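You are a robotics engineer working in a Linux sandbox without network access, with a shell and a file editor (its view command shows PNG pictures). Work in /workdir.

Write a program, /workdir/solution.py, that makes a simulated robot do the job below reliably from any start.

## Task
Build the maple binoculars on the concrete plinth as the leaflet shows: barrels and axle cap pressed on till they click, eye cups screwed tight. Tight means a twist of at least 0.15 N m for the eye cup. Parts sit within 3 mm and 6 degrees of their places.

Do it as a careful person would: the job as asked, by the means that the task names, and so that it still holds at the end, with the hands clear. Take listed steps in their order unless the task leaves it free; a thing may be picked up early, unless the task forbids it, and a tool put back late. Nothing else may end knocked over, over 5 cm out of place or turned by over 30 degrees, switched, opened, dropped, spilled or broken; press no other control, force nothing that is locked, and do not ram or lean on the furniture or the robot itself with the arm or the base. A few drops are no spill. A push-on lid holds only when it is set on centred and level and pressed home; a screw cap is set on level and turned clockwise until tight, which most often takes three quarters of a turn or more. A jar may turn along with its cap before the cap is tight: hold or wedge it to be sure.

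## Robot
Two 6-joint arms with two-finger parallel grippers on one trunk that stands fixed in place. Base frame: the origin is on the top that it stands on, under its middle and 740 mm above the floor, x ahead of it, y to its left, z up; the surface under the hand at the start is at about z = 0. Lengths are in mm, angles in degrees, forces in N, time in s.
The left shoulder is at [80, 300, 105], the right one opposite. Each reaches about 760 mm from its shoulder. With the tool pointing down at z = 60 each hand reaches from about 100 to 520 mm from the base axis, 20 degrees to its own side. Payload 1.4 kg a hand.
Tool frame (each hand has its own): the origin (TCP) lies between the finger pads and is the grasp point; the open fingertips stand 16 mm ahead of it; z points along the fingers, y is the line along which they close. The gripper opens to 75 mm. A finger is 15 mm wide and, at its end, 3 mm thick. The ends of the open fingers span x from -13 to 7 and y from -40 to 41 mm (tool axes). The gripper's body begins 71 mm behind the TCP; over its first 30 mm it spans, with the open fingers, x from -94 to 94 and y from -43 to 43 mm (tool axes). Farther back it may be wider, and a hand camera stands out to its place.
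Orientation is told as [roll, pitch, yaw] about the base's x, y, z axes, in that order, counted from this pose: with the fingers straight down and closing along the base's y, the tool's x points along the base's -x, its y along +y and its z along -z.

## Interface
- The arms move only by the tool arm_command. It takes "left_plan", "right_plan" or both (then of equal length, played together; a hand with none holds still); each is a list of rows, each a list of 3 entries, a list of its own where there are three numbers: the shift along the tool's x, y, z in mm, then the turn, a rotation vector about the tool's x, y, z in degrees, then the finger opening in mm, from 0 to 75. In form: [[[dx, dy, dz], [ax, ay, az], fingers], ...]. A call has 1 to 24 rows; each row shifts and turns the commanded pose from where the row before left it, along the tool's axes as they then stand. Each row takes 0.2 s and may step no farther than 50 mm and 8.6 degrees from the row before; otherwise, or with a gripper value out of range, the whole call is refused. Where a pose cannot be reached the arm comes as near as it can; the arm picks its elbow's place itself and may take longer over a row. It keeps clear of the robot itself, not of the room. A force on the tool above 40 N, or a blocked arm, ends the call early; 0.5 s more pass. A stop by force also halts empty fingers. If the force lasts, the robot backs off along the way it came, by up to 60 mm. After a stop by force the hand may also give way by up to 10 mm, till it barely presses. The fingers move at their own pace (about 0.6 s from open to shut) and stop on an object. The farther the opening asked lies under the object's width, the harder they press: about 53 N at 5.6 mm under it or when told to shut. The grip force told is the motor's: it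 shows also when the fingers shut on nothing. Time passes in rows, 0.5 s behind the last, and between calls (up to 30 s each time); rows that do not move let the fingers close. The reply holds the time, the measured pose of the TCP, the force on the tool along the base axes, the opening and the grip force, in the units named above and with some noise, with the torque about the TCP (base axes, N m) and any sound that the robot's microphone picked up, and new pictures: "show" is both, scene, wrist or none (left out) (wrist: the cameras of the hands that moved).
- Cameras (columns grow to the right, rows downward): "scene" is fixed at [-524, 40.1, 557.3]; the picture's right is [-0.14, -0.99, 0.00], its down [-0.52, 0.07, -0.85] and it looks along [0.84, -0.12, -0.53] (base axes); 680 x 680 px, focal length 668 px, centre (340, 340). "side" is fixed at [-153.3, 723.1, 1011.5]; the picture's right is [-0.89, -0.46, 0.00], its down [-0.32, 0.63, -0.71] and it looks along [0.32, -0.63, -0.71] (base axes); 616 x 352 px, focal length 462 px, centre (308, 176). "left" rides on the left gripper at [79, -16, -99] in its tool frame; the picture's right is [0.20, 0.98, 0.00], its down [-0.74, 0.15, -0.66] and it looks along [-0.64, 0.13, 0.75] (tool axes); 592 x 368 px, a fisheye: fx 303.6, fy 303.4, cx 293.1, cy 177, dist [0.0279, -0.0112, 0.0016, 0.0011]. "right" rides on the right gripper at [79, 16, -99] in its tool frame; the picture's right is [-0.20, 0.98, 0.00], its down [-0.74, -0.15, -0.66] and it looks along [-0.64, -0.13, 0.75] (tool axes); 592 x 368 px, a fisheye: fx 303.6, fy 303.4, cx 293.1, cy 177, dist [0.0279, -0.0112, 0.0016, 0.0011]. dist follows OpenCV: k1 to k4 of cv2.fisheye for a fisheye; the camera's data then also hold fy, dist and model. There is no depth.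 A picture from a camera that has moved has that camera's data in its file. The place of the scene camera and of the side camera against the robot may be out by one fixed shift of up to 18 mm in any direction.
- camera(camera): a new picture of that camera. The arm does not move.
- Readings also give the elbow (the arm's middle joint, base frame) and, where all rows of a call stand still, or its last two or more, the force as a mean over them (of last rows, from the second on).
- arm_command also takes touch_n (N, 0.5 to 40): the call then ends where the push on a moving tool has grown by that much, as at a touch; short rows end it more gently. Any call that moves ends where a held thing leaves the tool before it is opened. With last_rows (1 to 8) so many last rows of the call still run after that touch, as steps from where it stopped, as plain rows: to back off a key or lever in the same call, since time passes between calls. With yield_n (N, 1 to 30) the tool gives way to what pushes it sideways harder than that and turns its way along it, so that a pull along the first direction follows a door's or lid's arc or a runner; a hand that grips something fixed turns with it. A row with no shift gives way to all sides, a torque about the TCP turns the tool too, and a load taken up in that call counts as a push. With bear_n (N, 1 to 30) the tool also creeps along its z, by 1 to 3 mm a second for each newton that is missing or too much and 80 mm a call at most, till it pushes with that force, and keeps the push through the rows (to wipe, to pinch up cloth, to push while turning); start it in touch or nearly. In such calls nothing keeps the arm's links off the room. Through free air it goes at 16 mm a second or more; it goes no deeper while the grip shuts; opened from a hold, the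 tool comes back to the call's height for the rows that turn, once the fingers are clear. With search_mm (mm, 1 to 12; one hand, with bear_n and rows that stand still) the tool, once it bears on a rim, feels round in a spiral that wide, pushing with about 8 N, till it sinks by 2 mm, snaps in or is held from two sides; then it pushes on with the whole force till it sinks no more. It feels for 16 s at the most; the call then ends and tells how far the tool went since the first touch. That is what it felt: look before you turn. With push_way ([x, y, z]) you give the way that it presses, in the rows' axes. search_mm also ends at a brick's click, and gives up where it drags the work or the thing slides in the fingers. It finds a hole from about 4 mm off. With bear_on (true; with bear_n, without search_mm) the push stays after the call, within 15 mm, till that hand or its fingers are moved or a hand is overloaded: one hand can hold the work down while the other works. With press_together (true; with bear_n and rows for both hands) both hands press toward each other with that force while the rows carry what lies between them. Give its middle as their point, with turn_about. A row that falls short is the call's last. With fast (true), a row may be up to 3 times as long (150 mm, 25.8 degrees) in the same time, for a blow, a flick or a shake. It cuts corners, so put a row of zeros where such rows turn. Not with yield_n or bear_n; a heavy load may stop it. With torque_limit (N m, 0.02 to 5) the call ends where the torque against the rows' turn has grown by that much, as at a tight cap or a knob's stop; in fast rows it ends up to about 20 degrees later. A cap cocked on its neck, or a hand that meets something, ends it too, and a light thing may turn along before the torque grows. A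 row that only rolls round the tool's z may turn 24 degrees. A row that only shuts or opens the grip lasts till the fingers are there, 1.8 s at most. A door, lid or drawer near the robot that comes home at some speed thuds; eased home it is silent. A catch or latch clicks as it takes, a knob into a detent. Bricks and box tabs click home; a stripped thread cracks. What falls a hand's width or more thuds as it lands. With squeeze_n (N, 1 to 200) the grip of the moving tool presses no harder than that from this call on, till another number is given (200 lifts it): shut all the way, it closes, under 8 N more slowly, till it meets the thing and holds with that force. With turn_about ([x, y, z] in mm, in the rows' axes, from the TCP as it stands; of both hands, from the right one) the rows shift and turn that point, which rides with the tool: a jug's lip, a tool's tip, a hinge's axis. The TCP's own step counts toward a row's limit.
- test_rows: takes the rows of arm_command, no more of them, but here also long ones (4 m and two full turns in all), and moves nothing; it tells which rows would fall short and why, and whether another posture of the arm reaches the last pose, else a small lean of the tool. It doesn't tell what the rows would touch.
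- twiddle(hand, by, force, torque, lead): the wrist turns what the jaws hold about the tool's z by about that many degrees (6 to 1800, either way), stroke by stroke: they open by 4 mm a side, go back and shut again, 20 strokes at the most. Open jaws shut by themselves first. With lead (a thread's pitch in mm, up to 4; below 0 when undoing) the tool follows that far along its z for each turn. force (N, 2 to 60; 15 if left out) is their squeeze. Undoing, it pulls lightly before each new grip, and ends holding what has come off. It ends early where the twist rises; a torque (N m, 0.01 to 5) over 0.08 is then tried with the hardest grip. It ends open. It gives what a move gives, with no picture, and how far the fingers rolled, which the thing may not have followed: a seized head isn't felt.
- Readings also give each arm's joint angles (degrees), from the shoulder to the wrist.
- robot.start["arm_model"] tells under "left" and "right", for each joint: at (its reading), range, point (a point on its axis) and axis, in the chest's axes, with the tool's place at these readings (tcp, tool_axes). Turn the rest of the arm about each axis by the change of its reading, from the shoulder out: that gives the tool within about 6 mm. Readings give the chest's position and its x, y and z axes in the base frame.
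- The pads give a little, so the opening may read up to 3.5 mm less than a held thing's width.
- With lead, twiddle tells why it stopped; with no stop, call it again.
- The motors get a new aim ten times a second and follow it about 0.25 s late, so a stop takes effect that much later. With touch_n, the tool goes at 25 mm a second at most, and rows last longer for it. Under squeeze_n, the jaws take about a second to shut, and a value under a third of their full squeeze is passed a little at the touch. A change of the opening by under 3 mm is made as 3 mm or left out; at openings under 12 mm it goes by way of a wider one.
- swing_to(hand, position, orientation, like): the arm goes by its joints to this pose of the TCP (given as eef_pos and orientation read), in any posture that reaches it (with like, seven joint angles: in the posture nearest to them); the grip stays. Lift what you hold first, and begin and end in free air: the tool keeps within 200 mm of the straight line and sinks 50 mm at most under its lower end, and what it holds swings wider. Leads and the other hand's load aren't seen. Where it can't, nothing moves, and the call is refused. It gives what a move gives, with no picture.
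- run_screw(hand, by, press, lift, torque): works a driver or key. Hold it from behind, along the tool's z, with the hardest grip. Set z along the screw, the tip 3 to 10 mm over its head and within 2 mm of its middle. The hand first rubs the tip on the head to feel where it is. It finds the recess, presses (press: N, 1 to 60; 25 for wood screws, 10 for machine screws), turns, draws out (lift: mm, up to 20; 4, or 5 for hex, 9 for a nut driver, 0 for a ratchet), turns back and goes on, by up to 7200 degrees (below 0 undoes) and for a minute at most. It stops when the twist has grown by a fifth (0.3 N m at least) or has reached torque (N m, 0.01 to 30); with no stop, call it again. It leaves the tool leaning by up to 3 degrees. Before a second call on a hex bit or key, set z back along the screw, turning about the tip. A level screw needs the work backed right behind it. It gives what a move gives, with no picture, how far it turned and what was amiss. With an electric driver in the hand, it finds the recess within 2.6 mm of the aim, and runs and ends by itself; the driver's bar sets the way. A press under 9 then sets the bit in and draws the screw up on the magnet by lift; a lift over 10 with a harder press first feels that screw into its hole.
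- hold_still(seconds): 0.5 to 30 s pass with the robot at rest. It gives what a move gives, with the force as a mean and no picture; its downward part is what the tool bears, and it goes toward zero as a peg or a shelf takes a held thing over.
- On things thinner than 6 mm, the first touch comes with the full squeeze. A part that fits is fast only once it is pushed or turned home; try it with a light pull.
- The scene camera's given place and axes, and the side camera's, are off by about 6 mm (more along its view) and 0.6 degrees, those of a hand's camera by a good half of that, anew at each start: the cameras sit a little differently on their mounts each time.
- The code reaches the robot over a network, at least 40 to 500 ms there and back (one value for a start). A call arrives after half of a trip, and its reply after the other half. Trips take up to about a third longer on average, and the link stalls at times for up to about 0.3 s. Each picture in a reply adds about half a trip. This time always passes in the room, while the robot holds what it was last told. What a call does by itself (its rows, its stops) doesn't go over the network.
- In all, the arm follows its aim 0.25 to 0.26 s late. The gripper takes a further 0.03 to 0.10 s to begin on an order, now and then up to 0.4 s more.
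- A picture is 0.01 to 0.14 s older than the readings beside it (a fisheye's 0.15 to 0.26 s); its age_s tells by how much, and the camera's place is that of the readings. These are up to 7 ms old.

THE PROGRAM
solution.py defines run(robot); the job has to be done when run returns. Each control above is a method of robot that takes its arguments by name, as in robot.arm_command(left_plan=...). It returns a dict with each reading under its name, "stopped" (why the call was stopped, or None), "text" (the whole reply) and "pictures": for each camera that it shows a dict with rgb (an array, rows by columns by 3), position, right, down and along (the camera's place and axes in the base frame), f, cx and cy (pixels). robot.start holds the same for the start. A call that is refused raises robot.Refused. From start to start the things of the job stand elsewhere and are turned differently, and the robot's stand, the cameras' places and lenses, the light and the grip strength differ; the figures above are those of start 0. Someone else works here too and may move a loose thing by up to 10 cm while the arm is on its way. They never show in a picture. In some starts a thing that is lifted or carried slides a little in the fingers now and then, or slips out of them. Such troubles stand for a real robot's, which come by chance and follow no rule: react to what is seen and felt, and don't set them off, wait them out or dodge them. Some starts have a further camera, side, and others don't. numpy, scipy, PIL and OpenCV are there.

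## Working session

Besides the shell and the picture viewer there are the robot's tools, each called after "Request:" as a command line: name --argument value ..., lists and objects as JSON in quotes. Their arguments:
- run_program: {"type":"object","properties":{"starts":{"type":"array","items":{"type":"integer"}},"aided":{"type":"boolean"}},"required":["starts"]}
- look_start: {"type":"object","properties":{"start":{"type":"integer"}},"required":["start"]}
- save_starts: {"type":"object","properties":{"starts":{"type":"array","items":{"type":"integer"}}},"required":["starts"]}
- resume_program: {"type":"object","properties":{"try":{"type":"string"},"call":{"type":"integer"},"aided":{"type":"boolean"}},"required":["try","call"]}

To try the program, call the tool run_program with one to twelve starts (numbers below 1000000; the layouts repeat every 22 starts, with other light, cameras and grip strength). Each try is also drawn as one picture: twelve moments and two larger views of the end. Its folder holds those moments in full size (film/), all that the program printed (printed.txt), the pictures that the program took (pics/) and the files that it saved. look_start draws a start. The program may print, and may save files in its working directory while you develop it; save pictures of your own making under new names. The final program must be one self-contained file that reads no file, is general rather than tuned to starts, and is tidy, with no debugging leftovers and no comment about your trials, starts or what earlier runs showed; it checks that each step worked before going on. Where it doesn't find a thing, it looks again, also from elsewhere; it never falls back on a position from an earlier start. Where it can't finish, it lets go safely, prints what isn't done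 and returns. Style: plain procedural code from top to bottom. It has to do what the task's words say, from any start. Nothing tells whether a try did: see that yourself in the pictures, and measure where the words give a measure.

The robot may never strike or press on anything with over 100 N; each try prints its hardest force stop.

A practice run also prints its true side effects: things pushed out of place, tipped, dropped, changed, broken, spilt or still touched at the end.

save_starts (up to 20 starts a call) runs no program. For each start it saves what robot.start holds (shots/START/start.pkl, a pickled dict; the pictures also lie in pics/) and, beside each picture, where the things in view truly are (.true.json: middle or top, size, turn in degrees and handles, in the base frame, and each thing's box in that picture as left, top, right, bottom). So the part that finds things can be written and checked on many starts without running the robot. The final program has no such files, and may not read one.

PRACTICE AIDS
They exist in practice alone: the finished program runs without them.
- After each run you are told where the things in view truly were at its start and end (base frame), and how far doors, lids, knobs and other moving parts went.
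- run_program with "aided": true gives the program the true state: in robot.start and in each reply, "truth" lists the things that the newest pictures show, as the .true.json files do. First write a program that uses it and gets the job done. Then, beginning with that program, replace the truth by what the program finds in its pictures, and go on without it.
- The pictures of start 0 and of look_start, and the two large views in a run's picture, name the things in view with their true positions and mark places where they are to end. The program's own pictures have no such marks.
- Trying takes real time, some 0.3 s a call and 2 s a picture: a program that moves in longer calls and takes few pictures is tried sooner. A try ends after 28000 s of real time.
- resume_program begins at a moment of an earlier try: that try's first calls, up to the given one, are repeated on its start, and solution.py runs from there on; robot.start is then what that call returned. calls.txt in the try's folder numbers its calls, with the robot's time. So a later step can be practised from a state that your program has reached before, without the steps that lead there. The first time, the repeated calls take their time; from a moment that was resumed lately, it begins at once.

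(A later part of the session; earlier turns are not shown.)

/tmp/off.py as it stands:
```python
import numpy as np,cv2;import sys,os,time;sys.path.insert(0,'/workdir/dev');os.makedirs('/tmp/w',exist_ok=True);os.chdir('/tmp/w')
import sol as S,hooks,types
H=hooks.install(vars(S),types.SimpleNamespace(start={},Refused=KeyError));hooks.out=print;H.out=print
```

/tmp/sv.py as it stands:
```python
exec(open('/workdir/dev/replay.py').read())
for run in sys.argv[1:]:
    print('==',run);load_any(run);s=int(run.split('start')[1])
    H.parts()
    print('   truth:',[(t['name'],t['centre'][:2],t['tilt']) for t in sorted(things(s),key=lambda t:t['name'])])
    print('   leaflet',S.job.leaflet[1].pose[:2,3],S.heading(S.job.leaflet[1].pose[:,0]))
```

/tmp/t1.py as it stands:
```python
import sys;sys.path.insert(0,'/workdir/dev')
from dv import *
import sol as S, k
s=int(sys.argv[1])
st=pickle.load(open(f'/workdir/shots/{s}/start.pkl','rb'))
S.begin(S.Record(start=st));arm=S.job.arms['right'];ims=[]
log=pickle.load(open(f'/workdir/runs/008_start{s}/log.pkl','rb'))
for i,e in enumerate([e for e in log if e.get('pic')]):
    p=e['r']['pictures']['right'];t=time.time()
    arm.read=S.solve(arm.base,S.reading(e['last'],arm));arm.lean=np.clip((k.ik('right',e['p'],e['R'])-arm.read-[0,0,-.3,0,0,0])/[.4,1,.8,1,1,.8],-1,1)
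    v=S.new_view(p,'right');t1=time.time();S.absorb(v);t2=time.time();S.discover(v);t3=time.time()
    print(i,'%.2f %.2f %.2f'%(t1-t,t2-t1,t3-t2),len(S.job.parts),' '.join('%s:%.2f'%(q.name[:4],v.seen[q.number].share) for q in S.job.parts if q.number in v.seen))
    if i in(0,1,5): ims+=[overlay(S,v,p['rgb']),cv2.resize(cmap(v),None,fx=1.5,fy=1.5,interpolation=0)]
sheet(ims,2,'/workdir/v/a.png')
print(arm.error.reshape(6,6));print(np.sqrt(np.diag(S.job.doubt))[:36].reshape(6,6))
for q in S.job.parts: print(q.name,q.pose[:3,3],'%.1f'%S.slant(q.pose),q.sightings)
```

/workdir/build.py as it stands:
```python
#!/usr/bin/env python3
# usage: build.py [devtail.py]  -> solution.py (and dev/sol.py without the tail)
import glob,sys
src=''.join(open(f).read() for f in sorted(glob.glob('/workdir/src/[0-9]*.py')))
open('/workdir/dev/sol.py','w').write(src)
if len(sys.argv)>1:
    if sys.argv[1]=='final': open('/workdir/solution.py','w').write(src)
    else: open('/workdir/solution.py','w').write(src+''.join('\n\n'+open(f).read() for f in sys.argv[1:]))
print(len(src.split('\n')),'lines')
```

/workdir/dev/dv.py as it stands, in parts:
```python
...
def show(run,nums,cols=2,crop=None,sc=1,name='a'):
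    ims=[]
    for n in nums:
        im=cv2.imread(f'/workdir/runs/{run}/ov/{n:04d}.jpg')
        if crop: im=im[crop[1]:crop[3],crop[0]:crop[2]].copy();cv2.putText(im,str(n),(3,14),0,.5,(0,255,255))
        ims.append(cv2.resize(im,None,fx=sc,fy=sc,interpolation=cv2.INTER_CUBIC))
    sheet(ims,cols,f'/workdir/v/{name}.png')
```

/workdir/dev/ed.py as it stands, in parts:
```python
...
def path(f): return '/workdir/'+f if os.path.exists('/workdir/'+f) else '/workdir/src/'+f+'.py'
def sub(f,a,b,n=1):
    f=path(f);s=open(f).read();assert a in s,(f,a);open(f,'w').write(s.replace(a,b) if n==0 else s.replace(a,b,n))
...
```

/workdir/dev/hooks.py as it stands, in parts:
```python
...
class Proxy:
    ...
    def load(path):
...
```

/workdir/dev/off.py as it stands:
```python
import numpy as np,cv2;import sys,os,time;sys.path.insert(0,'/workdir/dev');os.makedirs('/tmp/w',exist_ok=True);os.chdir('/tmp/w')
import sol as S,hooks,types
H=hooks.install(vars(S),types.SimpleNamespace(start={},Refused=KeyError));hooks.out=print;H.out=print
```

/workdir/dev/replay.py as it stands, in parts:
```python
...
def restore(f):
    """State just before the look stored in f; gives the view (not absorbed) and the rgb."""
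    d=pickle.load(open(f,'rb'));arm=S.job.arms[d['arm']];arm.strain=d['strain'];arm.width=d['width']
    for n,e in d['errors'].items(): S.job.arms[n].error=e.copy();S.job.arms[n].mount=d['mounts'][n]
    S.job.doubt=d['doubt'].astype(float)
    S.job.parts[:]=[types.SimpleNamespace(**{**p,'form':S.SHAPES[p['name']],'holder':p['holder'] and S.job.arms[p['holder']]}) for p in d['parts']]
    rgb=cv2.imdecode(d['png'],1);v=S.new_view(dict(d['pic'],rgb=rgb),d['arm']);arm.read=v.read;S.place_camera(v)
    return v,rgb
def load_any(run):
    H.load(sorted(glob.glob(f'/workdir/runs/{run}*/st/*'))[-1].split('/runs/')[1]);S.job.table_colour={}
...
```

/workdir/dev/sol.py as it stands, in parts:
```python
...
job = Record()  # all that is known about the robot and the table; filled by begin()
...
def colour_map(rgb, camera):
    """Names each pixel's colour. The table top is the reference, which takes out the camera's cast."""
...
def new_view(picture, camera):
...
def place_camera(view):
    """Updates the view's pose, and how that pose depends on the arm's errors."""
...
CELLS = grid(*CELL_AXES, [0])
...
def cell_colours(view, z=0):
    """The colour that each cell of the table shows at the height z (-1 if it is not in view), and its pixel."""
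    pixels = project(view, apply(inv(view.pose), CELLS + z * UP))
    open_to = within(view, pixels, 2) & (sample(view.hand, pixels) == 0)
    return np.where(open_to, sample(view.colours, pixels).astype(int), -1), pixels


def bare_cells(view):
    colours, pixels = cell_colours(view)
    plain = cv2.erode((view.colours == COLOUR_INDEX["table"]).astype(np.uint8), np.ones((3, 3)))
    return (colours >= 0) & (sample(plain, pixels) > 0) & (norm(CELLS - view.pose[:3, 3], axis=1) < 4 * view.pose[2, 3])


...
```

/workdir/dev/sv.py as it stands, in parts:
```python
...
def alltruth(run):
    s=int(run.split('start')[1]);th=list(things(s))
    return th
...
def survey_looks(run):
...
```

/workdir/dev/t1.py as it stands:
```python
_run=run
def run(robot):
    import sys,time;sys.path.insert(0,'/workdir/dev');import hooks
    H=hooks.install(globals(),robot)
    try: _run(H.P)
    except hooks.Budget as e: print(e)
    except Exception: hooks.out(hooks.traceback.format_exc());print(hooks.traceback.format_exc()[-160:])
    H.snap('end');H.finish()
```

View /tmp/a.png

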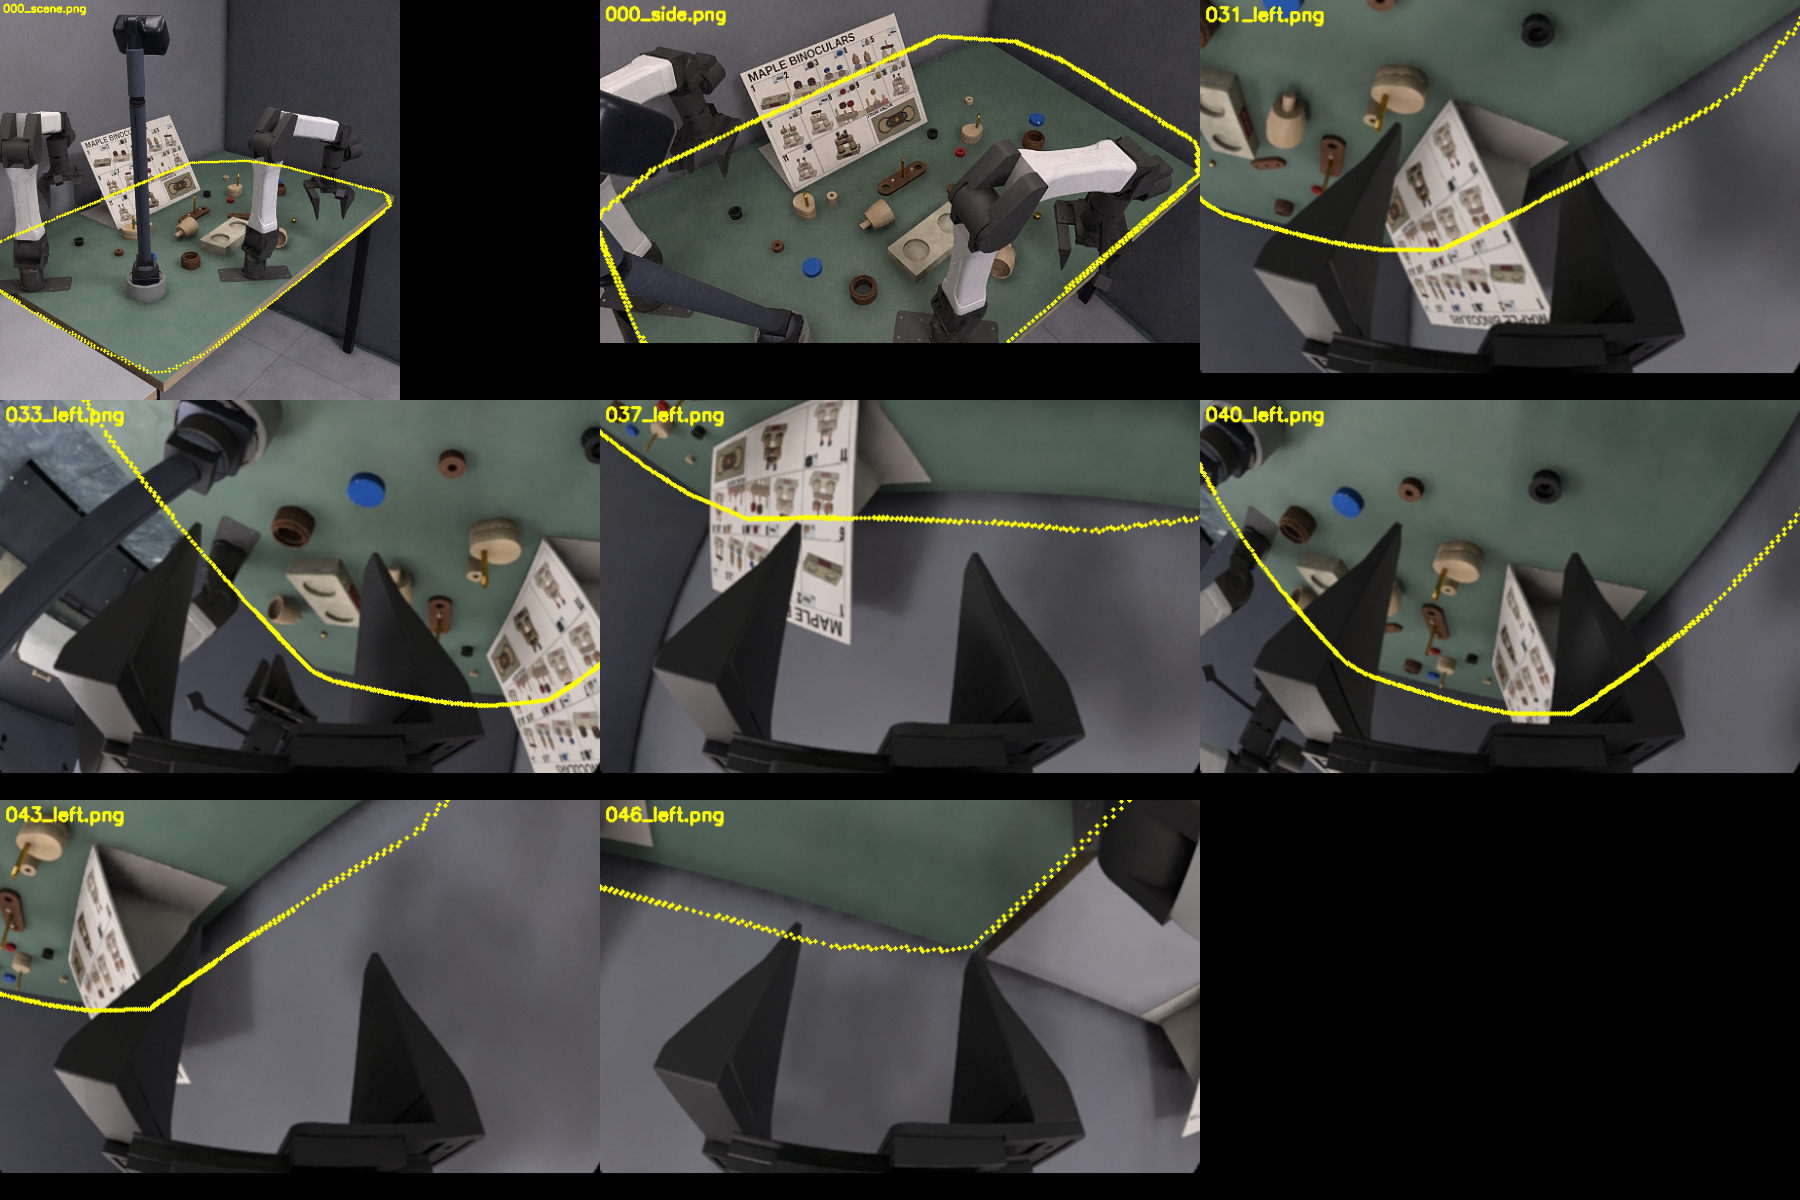

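```bash
cd /workdir; cat dev/sv.py dev/sv1.py | head -80; cat dev/hooks.py | head -120; sed -n 1,140p src/3_see.py
```

```text
# offline replay of the recorded surveys
exec(open('/workdir/dev/replay.py').read())
import re
TN={'barrel':'maple barrel','lens':'objective lens','bridge':'axle bridge','yoke':'eyepiece yoke','plinth':'concrete plinth'}
def alltruth(run):
    s=int(run.split('start')[1]);th=list(things(s))
    return th
def check(run,p):
    c=S.apply(p.pose,p.form.middle);th=alltruth(run);t=min(th,key=lambda t:S.norm(c[:2]-t['centre'][:2]));e=S.norm(c[:2]-t['centre'][:2])
    if e>35: return None if p.name in('eye cup','axle cap') else 'nothing there'
    if t['name']!=TN.get(p.name,p.name): return 'is '+t['name']
    if p.name=='prism housing':
        k=[k for k in t if 'turn' in k or 'yaw' in k][0];d=S.wrap(S.heading(p.pose[:,0])-t[k])
        return 'yaw off %.0f'%d if abs(S.wrap(d,180))>20 else None
def survey_looks(run):
    out=[];k=None
    for l in open(f'/workdir/runs/{run}/log.txt'):
        m=re.match(r'\[(\d+)\] +(\w+)',l)
        if not m: continue
        if m[2]=='search': k=len(out)
        if m[2]=='look': out.append(int(m[1]))
        if m[2] in('survey','pick','PRINT','move_nearer'): break
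    return out[:k],out[k:]
V=os.environ.get('V')
def replay(run):
    t0=time.time();load_any(run);first,later=survey_looks(run);files=lambda L:[f'/workdir/runs/{run}/ov/{n:04d}.pkl' for n in L]
    leaf=S.job.leaflet
    for cam in('left','right'): S.colour_map(cv2.imread(f'/workdir/runs/{run}/pics/000_{cam}.png')[...,::-1],cam)
    vl=[restore(f)[0] for f in files(later)];vs=[restore(f)[0] for f in files(first)[::-1]][::-1]
    for v,n in zip(vs+vl,first+later): v.n=n
    S.job.surveyed=False;S.job.leaflet=[];S.job.dropped=set()
    disc=S.read_view;on=[0]
    def discover(view):
        before=list(S.job.parts);disc(view)
        if not on[0]: return
        for q in before:
            if not S.known(q): print('   view',view.n,'dropped',q.name,check(run,q) or 'RIGHT')
        for p in S.job.parts:
            if all(p is not q for q in before) and (V or check(run,p)): print('   view',view.n,'new',p.name,p.pose[:2,3].round(),check(run,p) or '','share %.2f'%view.seen[p.number].share,'len %.0f'%view.seen[p.number].length,'dist %.0f'%S.norm(view.seen[p.number].pose[:3,3]))
    S.read_view=discover
    for arm in S.job.arms.values(): S.calibrate(arm,[v for v in vs if v.arm is arm])
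    on[0]=1;L=S.study(vs)
    S.job.surveyed=True;S.job.leaflet=leaf;l0=S.lacking();k=0
    for v in vl:
        if S.lacking(): S.read_view(v);k+=1
    S.read_view=disc
    print(run,'L %.0f'%L,'lacking',l0,'-> after',k,'of',len(later),S.lacking(),'BAD:',[(p.name,check(run,p)) for p in S.job.parts if check(run,p)],'t %.0f'%(time.time()-t0),flush=True)
if __name__=='__main__':
    for run in sys.argv[1:]: replay(run)
# per-arm calibration: agreement for each choice of the first picture
exec(open('/workdir/dev/sv.py').read().split('V=os')[0])
def arm_views(run):
    load_any(run);first,later=survey_looks(run)
    for cam in('left','right'): S.colour_map(cv2.imread(f'/workdir/runs/{run}/pics/000_{cam}.png')[...,::-1],cam)
    final={n:a.error.copy() for n,a in S.job.arms.items()}
    return [restore(f'/workdir/runs/{run}/ov/{n:04d}.pkl')[0] for n in first[::-1]][::-1],final
for run in sys.argv[1:]:
    vs,final=arm_views(run);S.job.surveyed=False;S.job.leaflet=[];S.job.dropped=set()
    for arm in S.job.arms.values():
        views=[v for v in vs if v.arm is arm];out=[]
        for first in range(min(len(views),3)):
            for p in list(S.job.parts): S.forget(p)
            arm.error=S.ERROR_MEAN.copy();S.set_doubt(arm.slot,S.ERROR_SPREAD)
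            for v in (views[first:]+views[:first])*2: S.absorb(v);S.discover(v)
            L=sum(f.length for v in views for f in v.seen.values());q=views[0].read
            e=arm.error.copy();arm.error[S.JITTER]=0;S.place_camera(views[0]);a=views[0].pose;arm.error=final[arm.name].copy();arm.error[S.JITTER]=0;S.place_camera(views[0]);b=views[0].pose
            out.append('%5.0f n%2d tilt %.1f z %4.1f'%(L,len(S.job.parts),S.norm(a[2,:3]-b[2,:3])/S.DEG,a[2,3]-b[2,3]))
        print(run,arm.name[0],len(views),' | '.join(out),flush=True)
"""Development hooks: wraps functions of the solution's namespace for logging. Not part of the final program."""
import sys,pickle,time,json,os,traceback;sys.path.insert(0,'/workdir/dev')
from dv import *
import types,builtins
class Budget(BaseException): pass
class NS:
    def __init__(s,g): s.__dict__=g
def out(*a): print(*a,file=open('log.txt','a'))
class Proxy:
    def __init__(s,robot): s._r=robot;s.start=robot.start;s.n=0;s.pics=0;s.clock=robot.start.get('clock',0);s.last=robot.start;s.rgb=None;s.notes=[];s.truth=None
    def __getattr__(s,name):
        f=getattr(s._r,name)
        if name=='Refused': return f
        def call(**kw):
            s.n+=1
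            try: r=f(**kw)
            except Exception as e: out('   #%d %s REFUSED %s'%(s.n,name,e));s.notes.append('#%d refused %s'%(s.n,str(e)[:80]));raise
            pickle.dump((s.n,name,kw,{k:v for k,v in r.items() if k!='pictures'}),open('log.pkl','ab'))
            if 'clock' in r: s.clock=r['clock'];s.last=r
            if name=='camera': s.pics+=1;s.pic=list(r['pictures'].values())[0];s.rgb=s.pic['rgb'];s.truth=r.get('truth')
            ex=[l for l in r['text'].split('\n') if l and not l.startswith(('left_','right_','clock','chest','right joints','left joints','picture','Picture','truth','stops so far'))]
            if name not in('camera',) and (ex or r['stopped']):
                t='#%d %s %s'%(s.n,r['stopped'] or '',' | '.join(ex)[:300]);out('   !!',t)
                if ('leant' in t or r['stopped']) and 'torque grew' not in t: s.notes.append(t[:70])
            return r
        return call
SKIP=('robot','mishaps')
def install(g,robot,save=True,trace=()):
    S=NS(g);P=Proxy(robot);t0=time.time();H=types.SimpleNamespace(S=S,P=P,tag='',looks=0,verbose=True,out=out,depth=0)
    def say(*a): out('[%d]'%P.n+' '*H.depth,*a)
    H.say=say
    def snap(name):
        d={k:v for k,v in vars(S.job).items() if k not in SKIP}
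        forms={id(v):k for k,v in list(S.SHAPES.items())+[(k,v) for k,v in g.items() if isinstance(v,types.SimpleNamespace) and hasattr(v,'layers')]}
        class Pk(pickle.Pickler):
            def persistent_id(s,o): return forms.get(id(o))
        os.makedirs('st',exist_ok=True);Pk(open(f'st/{P.n:04d}_{name}.pkl','wb')).dump((P.n,d))
    H.snap=snap
    def load(path):
        class Un(pickle.Unpickler):
            def persistent_load(s,k): return S.SHAPES.get(k) or g[k]
        n,d=Un(open(glob.glob('/workdir/runs/'+path+'*')[0],'rb')).load();vars(S.job).clear();vars(S.job).update(d);S.job.robot=P;P.n=n;S.job.mishaps=(S.Trouble,P.Refused,ValueError,IndexError,TypeError)
        for t in S.job.fixtures+S.job.leaflet: t.built=True
        for t in S.job.steps: vars(t).setdefault('meant',None)
        if S.job.steps: vars(S.job).setdefault('base',S.job.steps[0].bed)
        for k,v in dict(tried=[],last_grip=np.eye(4),last_place=None,planned=[],heard='',missed=[]).items(): vars(S.job).setdefault(k,v)
        for a in S.job.arms.values():
            a.balls=S.hand_balls(a.mount[:3,3]);vars(a).setdefault('rows',99);vars(a.view).setdefault('doubted',{})
            if hasattr(a,'lead') and len(a.lead)==4: a.aim=None;del a.lead
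            if not hasattr(a,'lead'): a.lead=S.LEAD_MEAN.copy();a.lead_doubt=np.diag(S.LEAD_SPREAD.ravel()**2);a.sent=None if a.aim is None else S.chain(a.base,a.aim)[6];a.kick=np.array([S.KICK,S.KICK])
    H.load=load
    def resume():
        def miss(p):
            run,name=p.split('/st/');r=[x[3] for x in log(run) if x[0]<=int(name[:4]) and 'right_joint angles' in x[3]][-1]
            return sum(np.abs(np.subtract(r[k],robot.start[k])).sum() for k in('right_joint angles','left_joint angles'))
        p=min(open('/workdir/dev/resume.txt').read().split(),key=miss);out('resumed',p,miss(p));load(p);S.take_readings(robot.start)
    H.resume=resume
    look=g['look']
    def look2(arm,*a,**k):
        H.looks+=1
        if P.n>H.max_calls: raise Budget('dev calls')
        if save:
            pre=dict(arm=arm.name,strain=arm.strain,width=arm.width,errors={n:a_.error.copy() for n,a_ in S.job.arms.items()},doubt=S.job.doubt.astype(np.float32),call=P.n+1,
                     parts=[{**vars(p),'form':None,'holder':p.holder and p.holder.name} for p in S.job.parts],mounts={n:a_.mount for n,a_ in S.job.arms.items()})
        h=S.held_by(arm);hp=h and h.pose
        v=look(arm,*a,**k)
        if save:
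            os.makedirs('ov',exist_ok=True);pre['pic']={k:x for k,x in P.pic.items() if k!='rgb'};pre['png']=cv2.imencode('.png',P.rgb)[1];pre['truth']=P.truth
            pickle.dump(pre,open('ov/%04d.pkl'%P.n,'wb'))
            im=overlay(S,v,P.rgb,1.5);cv2.putText(im,'%d %s %s'%(P.n,arm.name,H.tag),(3,14),0,.5,(0,255,255));cv2.imwrite('ov/%04d.jpg'%P.n,im,[1,90])
        t=''
        if h:
            M=np.kron(np.eye(2),S.mount(arm)[:3,:3]);t='HELD lost'
            if h.number in v.seen: t='HELD %d%% step %s'%(100*v.seen[h.number].share,M@S.gap(hp,v.seen[h.number].pose))+(' SLID' if S.norm(S.gap(hp,h.pose))>1e-9 else '')
        if H.verbose: say('look',arm.name[0],len(S.job.parts),t,' '.join('%s%d:%.0f'%(q.name.split()[-1][:3],q.number,100*v.seen[q.number].share) for q in S.job.parts if q.number in v.seen and (q.built or q.number==0 or S.norm(v.seen[q.number].pose[:3,3])<200)))
        return v
    g['look']=look2
    def parts():
        for q in sorted(S.job.parts,key=lambda q:q.name): w=S.world_pose(q);out('   ',q.number,q.name,w[:3,3],'slant %.1f'%S.slant(w),'yaw %.0f'%S.heading(w[:,2 if S.slant(w)>45 else 0]),'built'*q.built)
    H.parts=parts
    def wrap(name,before=None,after=None,snapshot=False):
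        if name not in g: return
        f=g[name]
        def w(*a,**k):
            if snapshot: snap(name)
            if before: say(name,before(*a,**k))
            H.depth+=1
            try: r=f(*a,**k)
            finally: H.depth-=1
            if after: say(name,'->',after(r,*a,**k))
            return r
        g[name]=w
    H.wrap=wrap
    def rel(arm):
        p=S.held_by(arm);st=getattr(H,'step',None)
        if not p or not st: return ''
        pl,d=S.seat(st);e=S.gap(pl,S.world_pose(p));w=S.world_pose(p);A=cam_axes(arm,pl)
        return 'al/ac %s over-top %.1f over-seat %.1f tilt %s yaw %.1f F %s w %.1f'%(A@e[:2],e[2]-d,e[2],A@w[:2,2]/S.DEG,S.off_seat(p,st)[3],P.last[arm.name+'_force'],arm.width)
    def cam_axes(arm,pl):
        u=S.unit((pl-S.tool_pose(arm)@S.mount(arm))[:2,3]);return np.array([u,[-u[1],u[0]]])
    H.rel=rel
    def st(arm,step,*a,**k): H.step=step;H.tag=step.name;return step.name
    def pk(grip):
        arm,part=grip.arm,grip.part;H.tag='pick '+part.name;H.step=None;T=part.pose@grip.tool
        return '%s %s%d at %s slant %.0f w %.0f cost %.1f tilt %.0f q %s -> %s slant %.0f q %s'%(arm.name,part.name,part.number,part.pose[:2,3].round(),S.slant(part.pose),grip.width,grip.cost,-np.arcsin(T[2,0])/S.DEG,S.solve(S.true_base(arm),T).round(),grip.goal[:3,3].round(),S.slant(grip.goal),S.solve(S.true_base(arm),grip.goal@grip.tool).round())
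    wrap('pick',pk,lambda r,grip:'width %.1f in hand off plan %s'%(grip.arm.width,S.gap(S.inv(grip.tool),S.in_hand(grip.part))),True)
    wrap('move_nearer',lambda step,part:part.name,lambda r,step,part:'%s %s slant %.1f'%(r,part.pose[:3,3],S.slant(part.pose)),True)
    wrap('carry_out',lambda step:'=== %d %s cpu %.0f real %.0f'%(step.number,step.name,time.process_time(),time.time()-t0),lambda r,step:'PLACED %s %s slant %.1f'%(step.name,S.off_seat(step.part,step),S.slant(step.part.pose)) if r else '',True)
    wrap('push_along',lambda p:'%s %s'%(p.part.name,p.part.pose[:2,3]),lambda r,p:'F %s'%P.last[S.job.working.name+'_force'],True)
    H.push=lambda r:r and '%s cost %.0f tip %s track %s q %s tilt %.0f'%(r.arm.name,r.cost,((r.part.pose@r.tool@[.7,0,16,1])[:3]-r.part.pose[:3,3]).round(),r.track[:2].round(),S.solve(S.true_base(r.arm),r.part.pose@r.tool).round(),180-S.slant(r.part.pose@r.tool));wrap('best_push',None,lambda r,part:H.push(r));wrap('level_out',None,lambda r,arm,goal:rel(arm))
    wrap('best_move',None,lambda r,step,part:r and 'cost %.1f onward %.1f'%(r.cost,r.onward_cost))
    f_anchor=g['anchor']
    def anchor(arm):
        q=arm.told.copy();st=arm.strain.copy();f_anchor(arm)
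        if S.norm(arm.told-q)>.35: say('anchor moved',arm.told-q,'strain',st,'->',arm.strain)
    g['anchor']=anchor
    wrap('label_sign',None,lambda r,v:'%.1f'%r)
    wrap('screw_tight',lambda p:'',None,True);wrap('best_stroke',None,lambda r,p:'%s tilt %d yaws %s cost %.1f'%(r.arm.name,r.tilt,r.yaws[[0,-1]],r.cost))
    wrap('turn_through',None,lambda r,arm,p:'%s Tz %s w %.1f grip %s z %.2f'%(r,[x for n,x in H.tz if n>=P.n-H.since(arm)],arm.width,P.last[arm.name+'_grip_force'],[S.off_seat(s.part,s)[2] for s in S.job.steps if s.part][-1]))
    H.tz=[];f_cmd=g['command'];H.t0=0


# ---------------------------------------------------------------- pictures

# Log red/green and log blue/green, counted from those of the table top.
COLOURS = {"table": (0, 0), "grey": (0.16, 0.12), "concrete": (0.2, -0.04), "maple": (0.31, -0.13),
           "walnut": (0.52, -0.21), "red": (1.1, 0.02), "blue": (-0.45, 0.6), "brass": (0.42, -0.8),
           "floor": (-0.05, 0.22)}
COLOUR_INDEX = {name: i for i, name in enumerate(list(COLOURS) + ["black"])}


def picture_pose(picture):
    left, _, right = np.linalg.svd(np.array([picture["right"], picture["down"], picture["along"]]).T)
    pose = shift(*picture["position"])
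    pose[:3, :3] = left @ right
    return pose


def table_tone(tones, camera):
    """The table top as this camera shows it: the greenest large area, unless a greener one has been seen before."""
    greenness = np.array([-1, -0.75, 0])
    lit, smooth = tones[..., 2] > 3.8, cv2.medianBlur(tones, 5) @ greenness
    table = lit & (smooth >= np.percentile(smooth[lit], 92))
    for _ in range(3):
        own = np.median(tones[table], 0)
        off = norm(tones[..., :2] - own[:2], axis=-1)
        table = lit & (off < off[lit].min() + 0.08)
    before = job.table_colour.setdefault(camera, own)
    if table.mean() > 0.1 and (own - before) @ greenness > -0.06:
        job.table_colour[camera] = own
    return job.table_colour[camera]


def colour_map(rgb, camera):
    """Names each pixel's colour. The table top is the reference, which takes out the camera's cast."""
    light = np.log(cv2.GaussianBlur(rgb.astype(np.float32), (0, 0), 1.0) + 6)
    tones = np.dstack([light[..., 0] - light[..., 1], light[..., 2] - light[..., 1], light[..., 1]])
    red, blue, green = np.moveaxis(tones - table_tone(tones, camera), -1, 0)
    names = np.argmin([(red - a) ** 2 + (blue - b) ** 2 for a, b in COLOURS.values()], 0).astype(np.uint8)
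    names[(names <= COLOUR_INDEX["concrete"]) & (names > 0) & (green < -0.35)] = COLOUR_INDEX["black"]
    names[(names == 0) & (green < -1.1)] = COLOUR_INDEX["black"]
    return names


def new_view(picture, camera):
    rgb = np.asarray(picture["rgb"])
    view = Record(focal=np.array([picture["f"], picture.get("fy", picture["f"])]),
                  centre=np.array([picture["cx"], picture["cy"]]), dist=picture.get("dist"),
                  limit=np.array(rgb.shape[1::-1]) - 1, pose=picture_pose(picture), arm=job.arms.get(camera),
                  tone=cv2.GaussianBlur(rgb.astype(np.float32) + 6, (0, 0), 0.5),
                  colours=colour_map(rgb, camera), light=job.table_colour[camera][2],
                  hand=np.zeros(rgb.shape[:2], np.uint8), seen={})
    if view.arm:
        view.read = solve(view.arm.base, view.pose @ inv(view.arm.mount)) - GIVE * view.arm.strain
        view.width = view.arm.width
        for side, piece in HAND_PIECES:
            corners = apply(inv(mount(view.arm)) @ shift(y=side * view.width / 2), piece.corners)
            between = np.linspace(corners[:, None], corners[None], 7).reshape(-1, 3)
            paint(view.hand, project(view, between[between[:, 2] > 1]))
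        view.hand = cv2.dilate(view.hand, np.ones((7, 7)))
    return view


def fisheye_gain(view, angle):
    return 1 + np.polyval(list(view.dist)[::-1] + [0], angle ** 2)


def project(view, points):
    """The pixels of points that are given in the camera's axes."""
    if view.dist is None:
        scale = 1 / np.maximum(points[..., 2], 1)
    else:
        off = np.hypot(points[..., 0], points[..., 1]) + 1e-9
        angle = np.arctan2(off, points[..., 2])
        scale = angle * fisheye_gain(view, np.minimum(angle, 1.5)) / off
    return points[..., :2] * scale[..., None] * view.focal + view.centre


def on_level(view, pixels, z):
    """Where the pixels' rays meet the height z; far away for rays that do not go down."""
    flat = (np.asarray(pixels, float) - view.centre) / view.focal
    off = norm(flat, axis=-1, keepdims=True)
    angle = np.arctan(off)
    if view.dist is not None:
        for _ in range(5):
            angle = off / fisheye_gain(view, angle)
    ray = np.concatenate([unit(flat) * np.sin(angle), np.cos(angle)], -1) @ view.pose[:3, :3].T
    return view.pose[:3, 3] + ray * np.abs(view.pose[2, 3] - z) / np.maximum(-ray[..., 2:], 0.01)


def within(view, pixels, border=0):
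    return ((pixels >= border) & (pixels <= view.limit - border)).all(-1)


def sample(image, pixels):
    x, y = (np.clip(pixels[..., i] + 0.5, 0, image.shape[1 - i] - 1).astype(int) for i in (0, 1))
    return image[y, x]


def paint(mask, pixels):
    cv2.fillConvexPoly(mask, cv2.convexHull(np.round(pixels * 8).astype(np.int32)), 1, shift=3)


def silhouette(view, hulls, pose):
    """The mask of a shape at this pose in the camera's axes."""
    mask = np.zeros_like(view.hand)
    for hull in hulls:
        paint(mask, project(view, apply(pose, hull)))
    return mask


# ---------------------------------------------------------------- what a picture should show

def place_camera(view):
    """Updates the view's pose, and how that pose depends on the arm's errors."""
    arm = view.arm
    poses = chain(true_base(arm), view.read + joint_error(arm, view.read))
    view.pose = poses[6] @ mount(arm)
    joints = jacobian(poses, view.pose[:3, 3])
    view.by_error = np.hstack([lever(view.pose[:3, 3] - true_base(arm)[:3, 3]), joints, joints * loads(view.read),
                               joints, block_diag(poses[6, :3, :3], poses[6, :3, :3])])


def world_pose(part):
    """A held part's pose is kept in the axes of that hand's camera."""
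    return tool_pose(part.holder) @ mount(part.holder) @ part.pose if part.holder else part.pose


def seen_pose(view, part):
    return part.pose if part.holder and part.holder is view.arm else inv(view.pose) @ world_pose(part)


def seen_by_state(view, part):
    """How the part's pose in the camera's axes depends on the filter's state."""
    matrix = np.zeros((6, len(job.doubt)))
    if part.holder:
        matrix[:, part.slot] = np.eye(6)
    else:
        axes = block_diag(view.pose[:3, :3].T, view.pose[:3, :3].T)
        matrix[:, part.slot] = axes
```

```bash
cd /workdir; cat dev/replay.py; cat > /tmp/q9.py <<'EOF'
exec(open('/workdir/dev/sv.py').read().split('V=os')[0])
import json
def maps(run):
    load_any(run);first,later=survey_looks(run)
    S.job.table_colour={}
    for cam in('left','right'): S.colour_map(cv2.imread(f'/workdir/runs/{run}/pics/000_{cam}.png')[...,::-1],cam)
    final={n:a.error.copy() for n,a in S.job.arms.items()}
    vs=[restore(f'/workdir/runs/{run}/ov/{n:04d}.pkl')[0] for n in first]
    for n,a in S.job.arms.items(): a.error=final[n]
    for v in vs: S.place_camera(v)
    fixed=[]
    for name in('scene','side'):
        f=f'/workdir/runs/{run}/pics/000_{name}'
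        if os.path.exists(f+'.png'):
            p=json.load(open(f+'.json'));p['rgb']=cv2.imread(f+'.png')[...,::-1];fixed.append(S.new_view(p,name))
    return vs,fixed
if __name__=='__main__':
    vs,fixed=maps(sys.argv[1])
    ims=[(S.bare_cells(v).reshape(S.MAP_SHAPE)*255).astype(np.uint8)[::-1,::-1] for v in vs+fixed]
    ims=[cv2.copyMakeBorder(i,2,2,2,2,cv2.BORDER_CONSTANT,value=128) for i in ims]
    while len(ims)%5: ims.append(ims[0]*0)
    cv2.imwrite('/tmp/a.png',cv2.resize(np.vstack([np.hstack(ims[i:i+5]) for i in range(0,len(ims),5)]),None,fx=1.4,fy=1.4))
EOF
python3 /tmp/q9.py 047_start90
```

```text
exec(open('/tmp/off.py').read())
from dv import *
import types
def restore(f):
    """State just before the look stored in f; gives the view (not absorbed) and the rgb."""
    d=pickle.load(open(f,'rb'));arm=S.job.arms[d['arm']];arm.strain=d['strain'];arm.width=d['width']
    for n,e in d['errors'].items(): S.job.arms[n].error=e.copy();S.job.arms[n].mount=d['mounts'][n]
    S.job.doubt=d['doubt'].astype(float)
    S.job.parts[:]=[types.SimpleNamespace(**{**p,'form':S.SHAPES[p['name']],'holder':p['holder'] and S.job.arms[p['holder']]}) for p in d['parts']]
    rgb=cv2.imdecode(d['png'],1);v=S.new_view(dict(d['pic'],rgb=rgb),d['arm']);arm.read=v.read;S.place_camera(v)
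    return v,rgb
def load_any(run):
    H.load(sorted(glob.glob(f'/workdir/runs/{run}*/st/*'))[-1].split('/runs/')[1]);S.job.table_colour={}
def pics(run): return sorted(glob.glob(f'/workdir/runs/{run}*/ov/*.pkl'))
```

View /tmp/a.png

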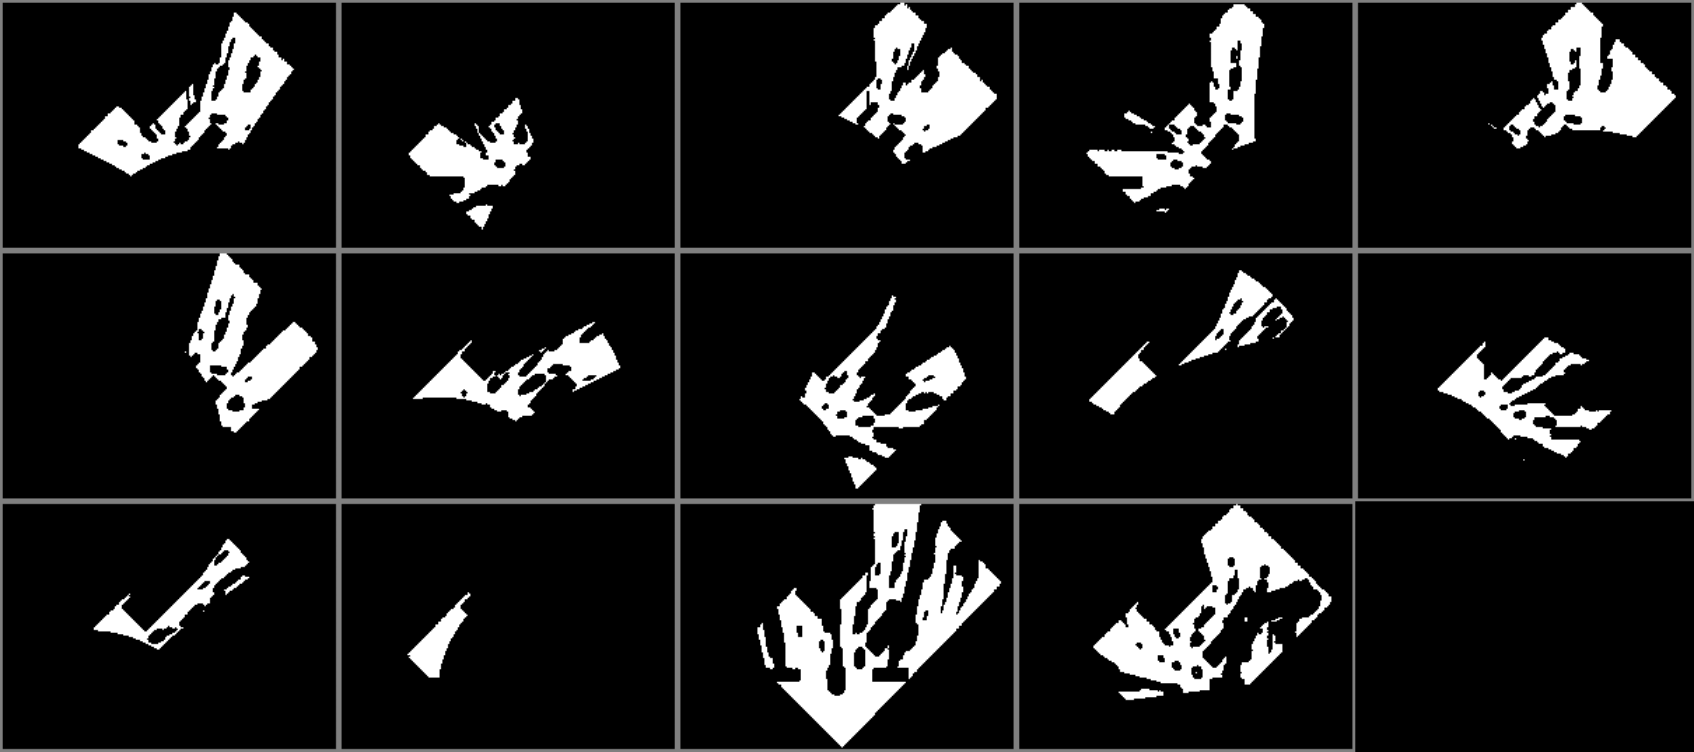

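```bash
cd /workdir; nproc; ls -d runs/*/ov | sed 's/runs.//;s/.ov//' | tr '\n' ' '; cat > /tmp/q10.py <<'EOF'
exec(open('/tmp/q9.py').read().split("if __name__")[0])
for run in sys.argv[1:]:
    try:
        vs,fixed=maps(run)
    except Exception as e:
        print(run,e);continue
    if len(vs)<6: continue
    d=dict(hand=np.array([S.bare_cells(v) for v in vs]),handcol=np.array([S.cell_colours(v)[0] for v in vs]).astype(np.int8),poses=[v.pose for v in vs],fixed=np.array([S.bare_cells(v) for v in fixed]),things=[t['centre'] for t in alltruth(run)],fposes=[v.pose for v in fixed])
    pickle.dump(d,open('/tmp/tb/%s.pkl'%run,'wb'))
EOF
mkdir -p /tmp/tb
```

```text
2
011_start9 014_start9 015_start0 015_start18 015_start4 015_start9 016_start9 017_start9 020_start9 021_start3 021_start9 022_start3 023_start1 023_start3 023_start5 023_start9 025_start1 025_start3 025_start5 025_start9 026_start1 027_start11 027_start14 027_start5 028_start1 028_start14 028_start18 028_start21 028_start8 028_start9 030_start1 031_start1 032_start1 033_start22 033_start25 033_start29 033_start30 033_start31 033_start32 033_start33 033_start35 033_start36 033_start37 033_start38 033_start39 035_start15 035_start20 035_start22 035_start24 035_start26 035_start27 035_start28 035_start34 037_start20 037_start24 037_start26 037_start27 037_start34 038_start22 038_start24 038_start26 038_start28 038_start29 038_start30 038_start33 038_start34 038_start35 038_start36 038_start38 038_start41 039_start20 039_start21 039_start22 039_start23 039_start24 039_start25 039_start27 039_start31 039_start32 039_start37 039_start39 039_start40 040_start44 040_start46 040_start48 040_start50 040_start51 040_start52 040_start53 040_start56 040_start57 040_start58 040_start63 040_start65 041_start44 041_start45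 041_start46 041_start47 041_start48 041_start49 041_start50 041_start51 041_start52 041_start53 042_start46 042_start51 042_start52 042_start54 042_start55 042_start58 042_start60 042_start62 043_start66 043_start67 043_start68 043_start69 043_start70 043_start71 043_start72 043_start73 043_start74 043_start75 043_start76 043_start77 044_start69 047_start128 047_start129 047_start88 047_start89 047_start90 047_start91 047_start92 047_start93 047_start94 047_start95 047_start96 047_start97 
```

```bash
cd /workdir; L=$(ls -d runs/04[1-7]*/ov | sed 's/runs.//;s/.ov//' | grep -v "^044"); echo $L | tr ' ' '\n' | xargs -P2 -n 21 python3 /tmp/q10.py; ls /tmp/tb | wc -l
cat > /tmp/q11.py <<'EOF'
exec(open('/tmp/off.py').read())
import pickle,glob
from scipy.spatial import ConvexHull
def hull(bare):
    bare=bare.reshape(S.MAP_SHAPE).astype(np.uint8)
    _, labels, sizes, _ = cv2.connectedComponentsWithStats(cv2.morphologyEx(bare, cv2.MORPH_OPEN, np.ones((4, 4))))
    cells = S.CELLS[((labels > 0) & (sizes[labels, 4] > 0.1 * sizes[1:, 4].max())).ravel(), :2]
    return cells[ConvexHull(cells).vertices]
def px(p): return np.c_[(900-p[:,1])/8,(1100-p[:,0])/8].round().astype(np.int32)
ims=[]
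for f in sorted(glob.glob('/tmp/tb/*.pkl')):
    d=pickle.load(open(f,'rb'));hand=d['hand'].any(0);fx=d['fixed'].any(0)
    seen=(d['handcol']>=0).any(0)
    im=np.zeros(S.MAP_SHAPE+(3,),np.uint8);im[hand.reshape(S.MAP_SHAPE)]=70; im[(seen&~hand).reshape(S.MAP_SHAPE)]=(60,0,0);im=im[::-1,::-1].copy()
    for h,c in((hull(hand|fx),(0,0,255)),(hull(hand|fx&~seen),(0,255,255)),(hull(hand),(0,255,0))):
        cv2.polylines(im,[px(h)],True,c)
    for p in px(np.array(d['things'])): cv2.circle(im,tuple(map(int,p)),1,(255,255,255),-1)
    for p in px(np.array([[60,300],[60,-300]])): cv2.circle(im,tuple(map(int,p)),6,(255,0,255),1)
    cv2.putText(im,f[8:-4].replace('start',''),(2,12),0,.4,(255,255,255))
    ims.append(cv2.copyMakeBorder(im,1,1,1,1,cv2.BORDER_CONSTANT,value=(128,128,128)))
while len(ims)%7: ims.append(ims[0]*0)
cv2.imwrite('/tmp/a.png',np.vstack([np.hstack(ims[i:i+7]) for i in range(0,len(ims),7)]))
EOF
python3 /tmp/q11.py
```

```text
42
```

View /tmp/a.png

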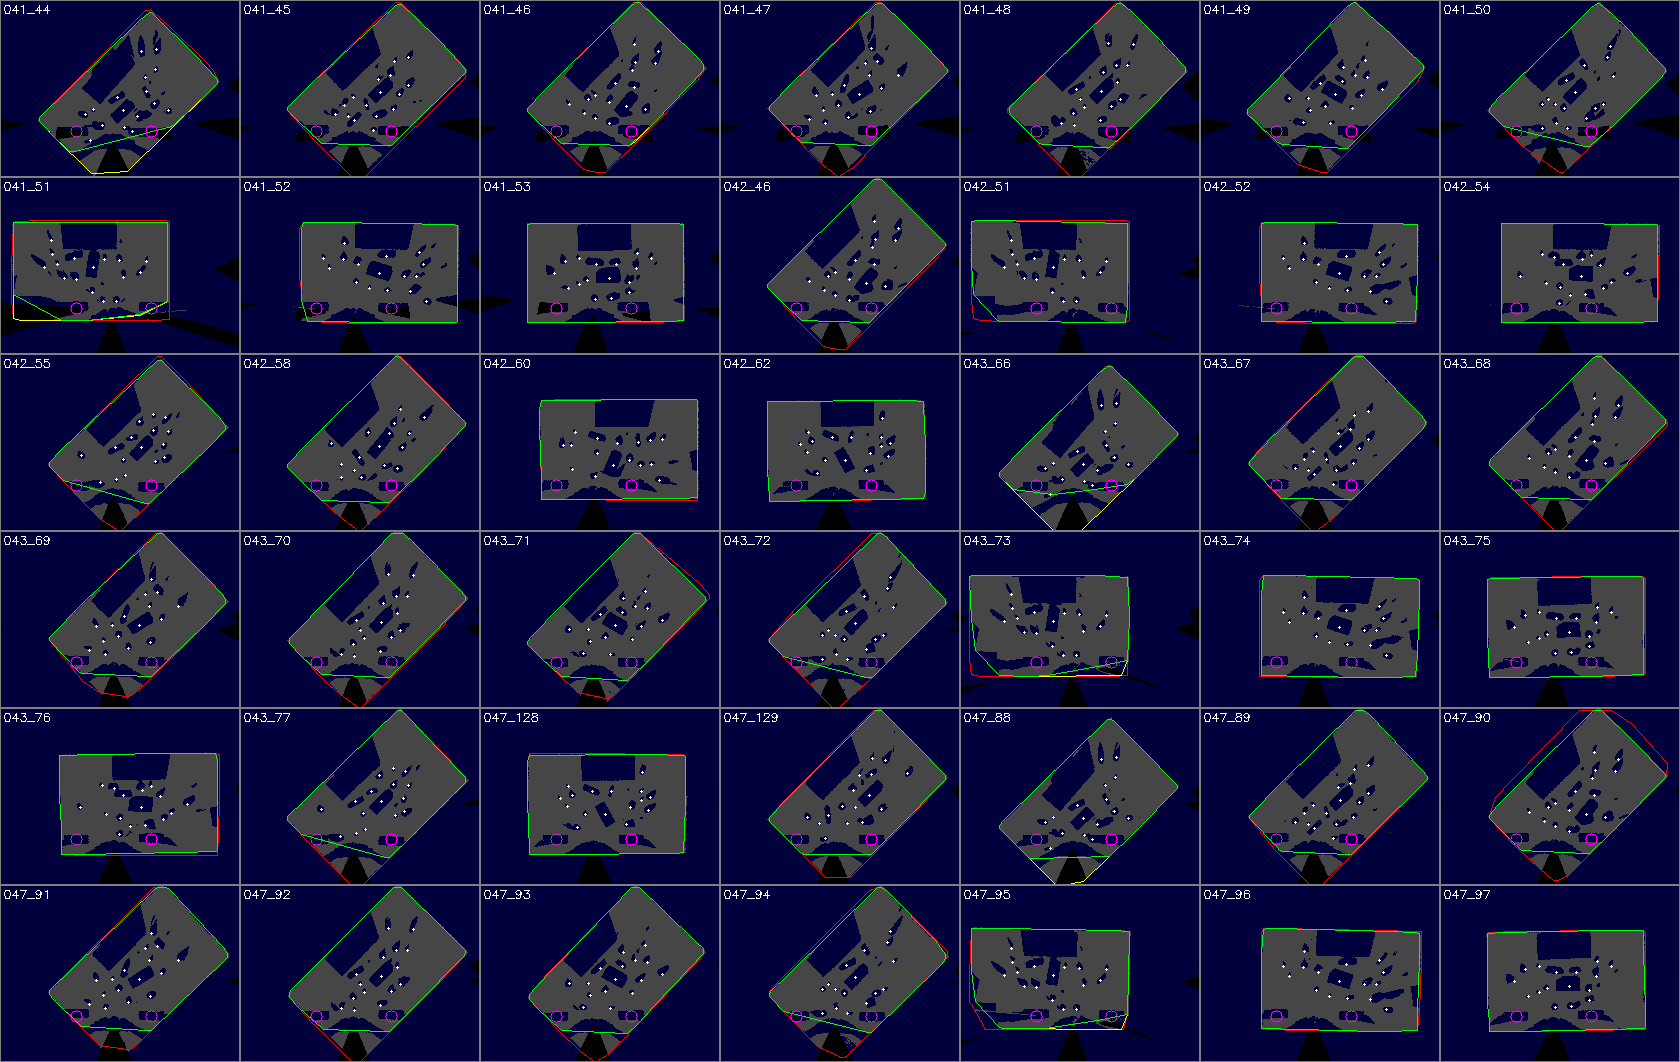

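```bash
cd /workdir; cat dev/ed.py; python3 - <<'EOF'
import sys;sys.path.insert(0,'dev')
from ed import sub
sub('6_survey','''def map_table(views):
    """Outlines the table top. Its sides that face away from the robot count as walls."""
    bare =''','''def table_sides(views):
    """The sides of the outline round all the table top that the pictures show."""
    bare =''')
sub('6_survey','''    cells = CELLS[((labels > 0) & (sizes[labels, 4] > 0.1 * sizes[1:, 4].max())).ravel(), :2]
    sides = ConvexHull(cells).equations
    job.inland = -(CELLS[:, :2] @ sides[:, :2].T + sides[:, 2]).max(1)
    job.walls = sides[sides[:, 0] > -0.3] * [1, 1, -1] - [0, 0, 5]
''','''    return ConvexHull(CELLS[((labels > 0) & (sizes[labels, 4] > 0.1 * sizes[1:, 4].max())).ravel(), :2]).equations


def map_table(views, fixed):
    """The table's sides that face away from the robot count as walls. The coarser fixed cameras only add its back."""
    walls = np.array([side for side in table_sides(views) if side[0] > -0.3])
    sides = np.vstack([walls, table_sides(views + fixed)])
    job.inland = -(CELLS[:, :2] @ sides[:, :2].T + sides[:, 2]).max(1)
    job.walls = walls * [1, 1, -1] - [0, 0, 5]
''')
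sub('6_survey','map_table(views + fixed)','map_table(views, fixed)')
EOF
./build.py dev/t1.py; cat /tmp/q5.py; python3 /tmp/q5.py $(ls -d runs/0[34]*/log.pkl | sed 's/runs.//;s/.log.pkl//') 2>&1 | cut -c1-230 | tail -60
```

```text
import os
def path(f): return '/workdir/'+f if os.path.exists('/workdir/'+f) else '/workdir/src/'+f+'.py'
def sub(f,a,b,n=1):
    f=path(f);s=open(f).read();assert a in s,(f,a);open(f,'w').write(s.replace(a,b) if n==0 else s.replace(a,b,n))
def cut(f,a,b,new):
    f=path(f);s=open(f).read();i=s.index(a);j=s.index(b,i+1) if b else len(s);open(f,'w').write(s[:i]+new+s[j:])
2649 lines
import sys;sys.path.insert(0,'/workdir/dev')
from dv import *
import re,os
for d in sorted(sum([glob.glob('/workdir/runs/'+a+'*') for a in sys.argv[1:]],[])):
    run=os.path.basename(d)
    if not os.path.exists(d+'/log.txt'): continue
    txt=open(d+'/log.txt').read().split('\n')
    if not any('held thing left' in l for l in txt): continue
    L={x[0]:x for x in log(run)};pk=None
    for l in txt:
        m=re.match(r'\[(\d+)\]\s+pick (right|left) ([a-z ]+)\d+ at (.*?) slant (\d+) w (\d+) cost \S+ tilt (-?\d+)',l)
        if m: pk=m
        m=re.match(r'\s+!! #(\d+) stopped in row (\d+).*held thing left',l)
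        if not m: continue
        n=int(m[1]);arm=pk[2];nm=pk[3].split()[-1]
        grip=max(k for k in range(int(pk[1]),n) if L[k][1]=='arm_command' and L[k][2][arm+'_plan'][-1][2]==0)
        print(run,n,'row',m[2],'of',len(L[n][2][arm+'_plan']),pk[3],'slant',pk[5],'w',pk[6],'tilt',pk[7],'since grip %.1f s'%(L[n][3]['clock']-L[grip][3]['clock']),'gripF',L[grip][3][arm+'_grip_force'])
        for k in range(n-1,n+3):
            r=L[k][3]
            if arm+'_eef_pos' not in r: continue
            p=np.array(r[arm+'_eef_pos']);t=[x for x in r.get('truth') or [] if x['name'].endswith(nm)]
            print('    ',k,r['clock'],p,r[arm+'_orientation'],r[arm+'_gripper_width'],r[arm+'_grip_force'],r.get('heard') or '',[(x['centre'],x['tilt']) for x in t])
Traceback (most recent call last):
  File "/tmp/q5.py", line 15, in <module>
    n=int(m[1]);arm=pk[2];nm=pk[3].split()[-1]
                    ~~^^^
TypeError: 'NoneType' object is not subscriptable
```

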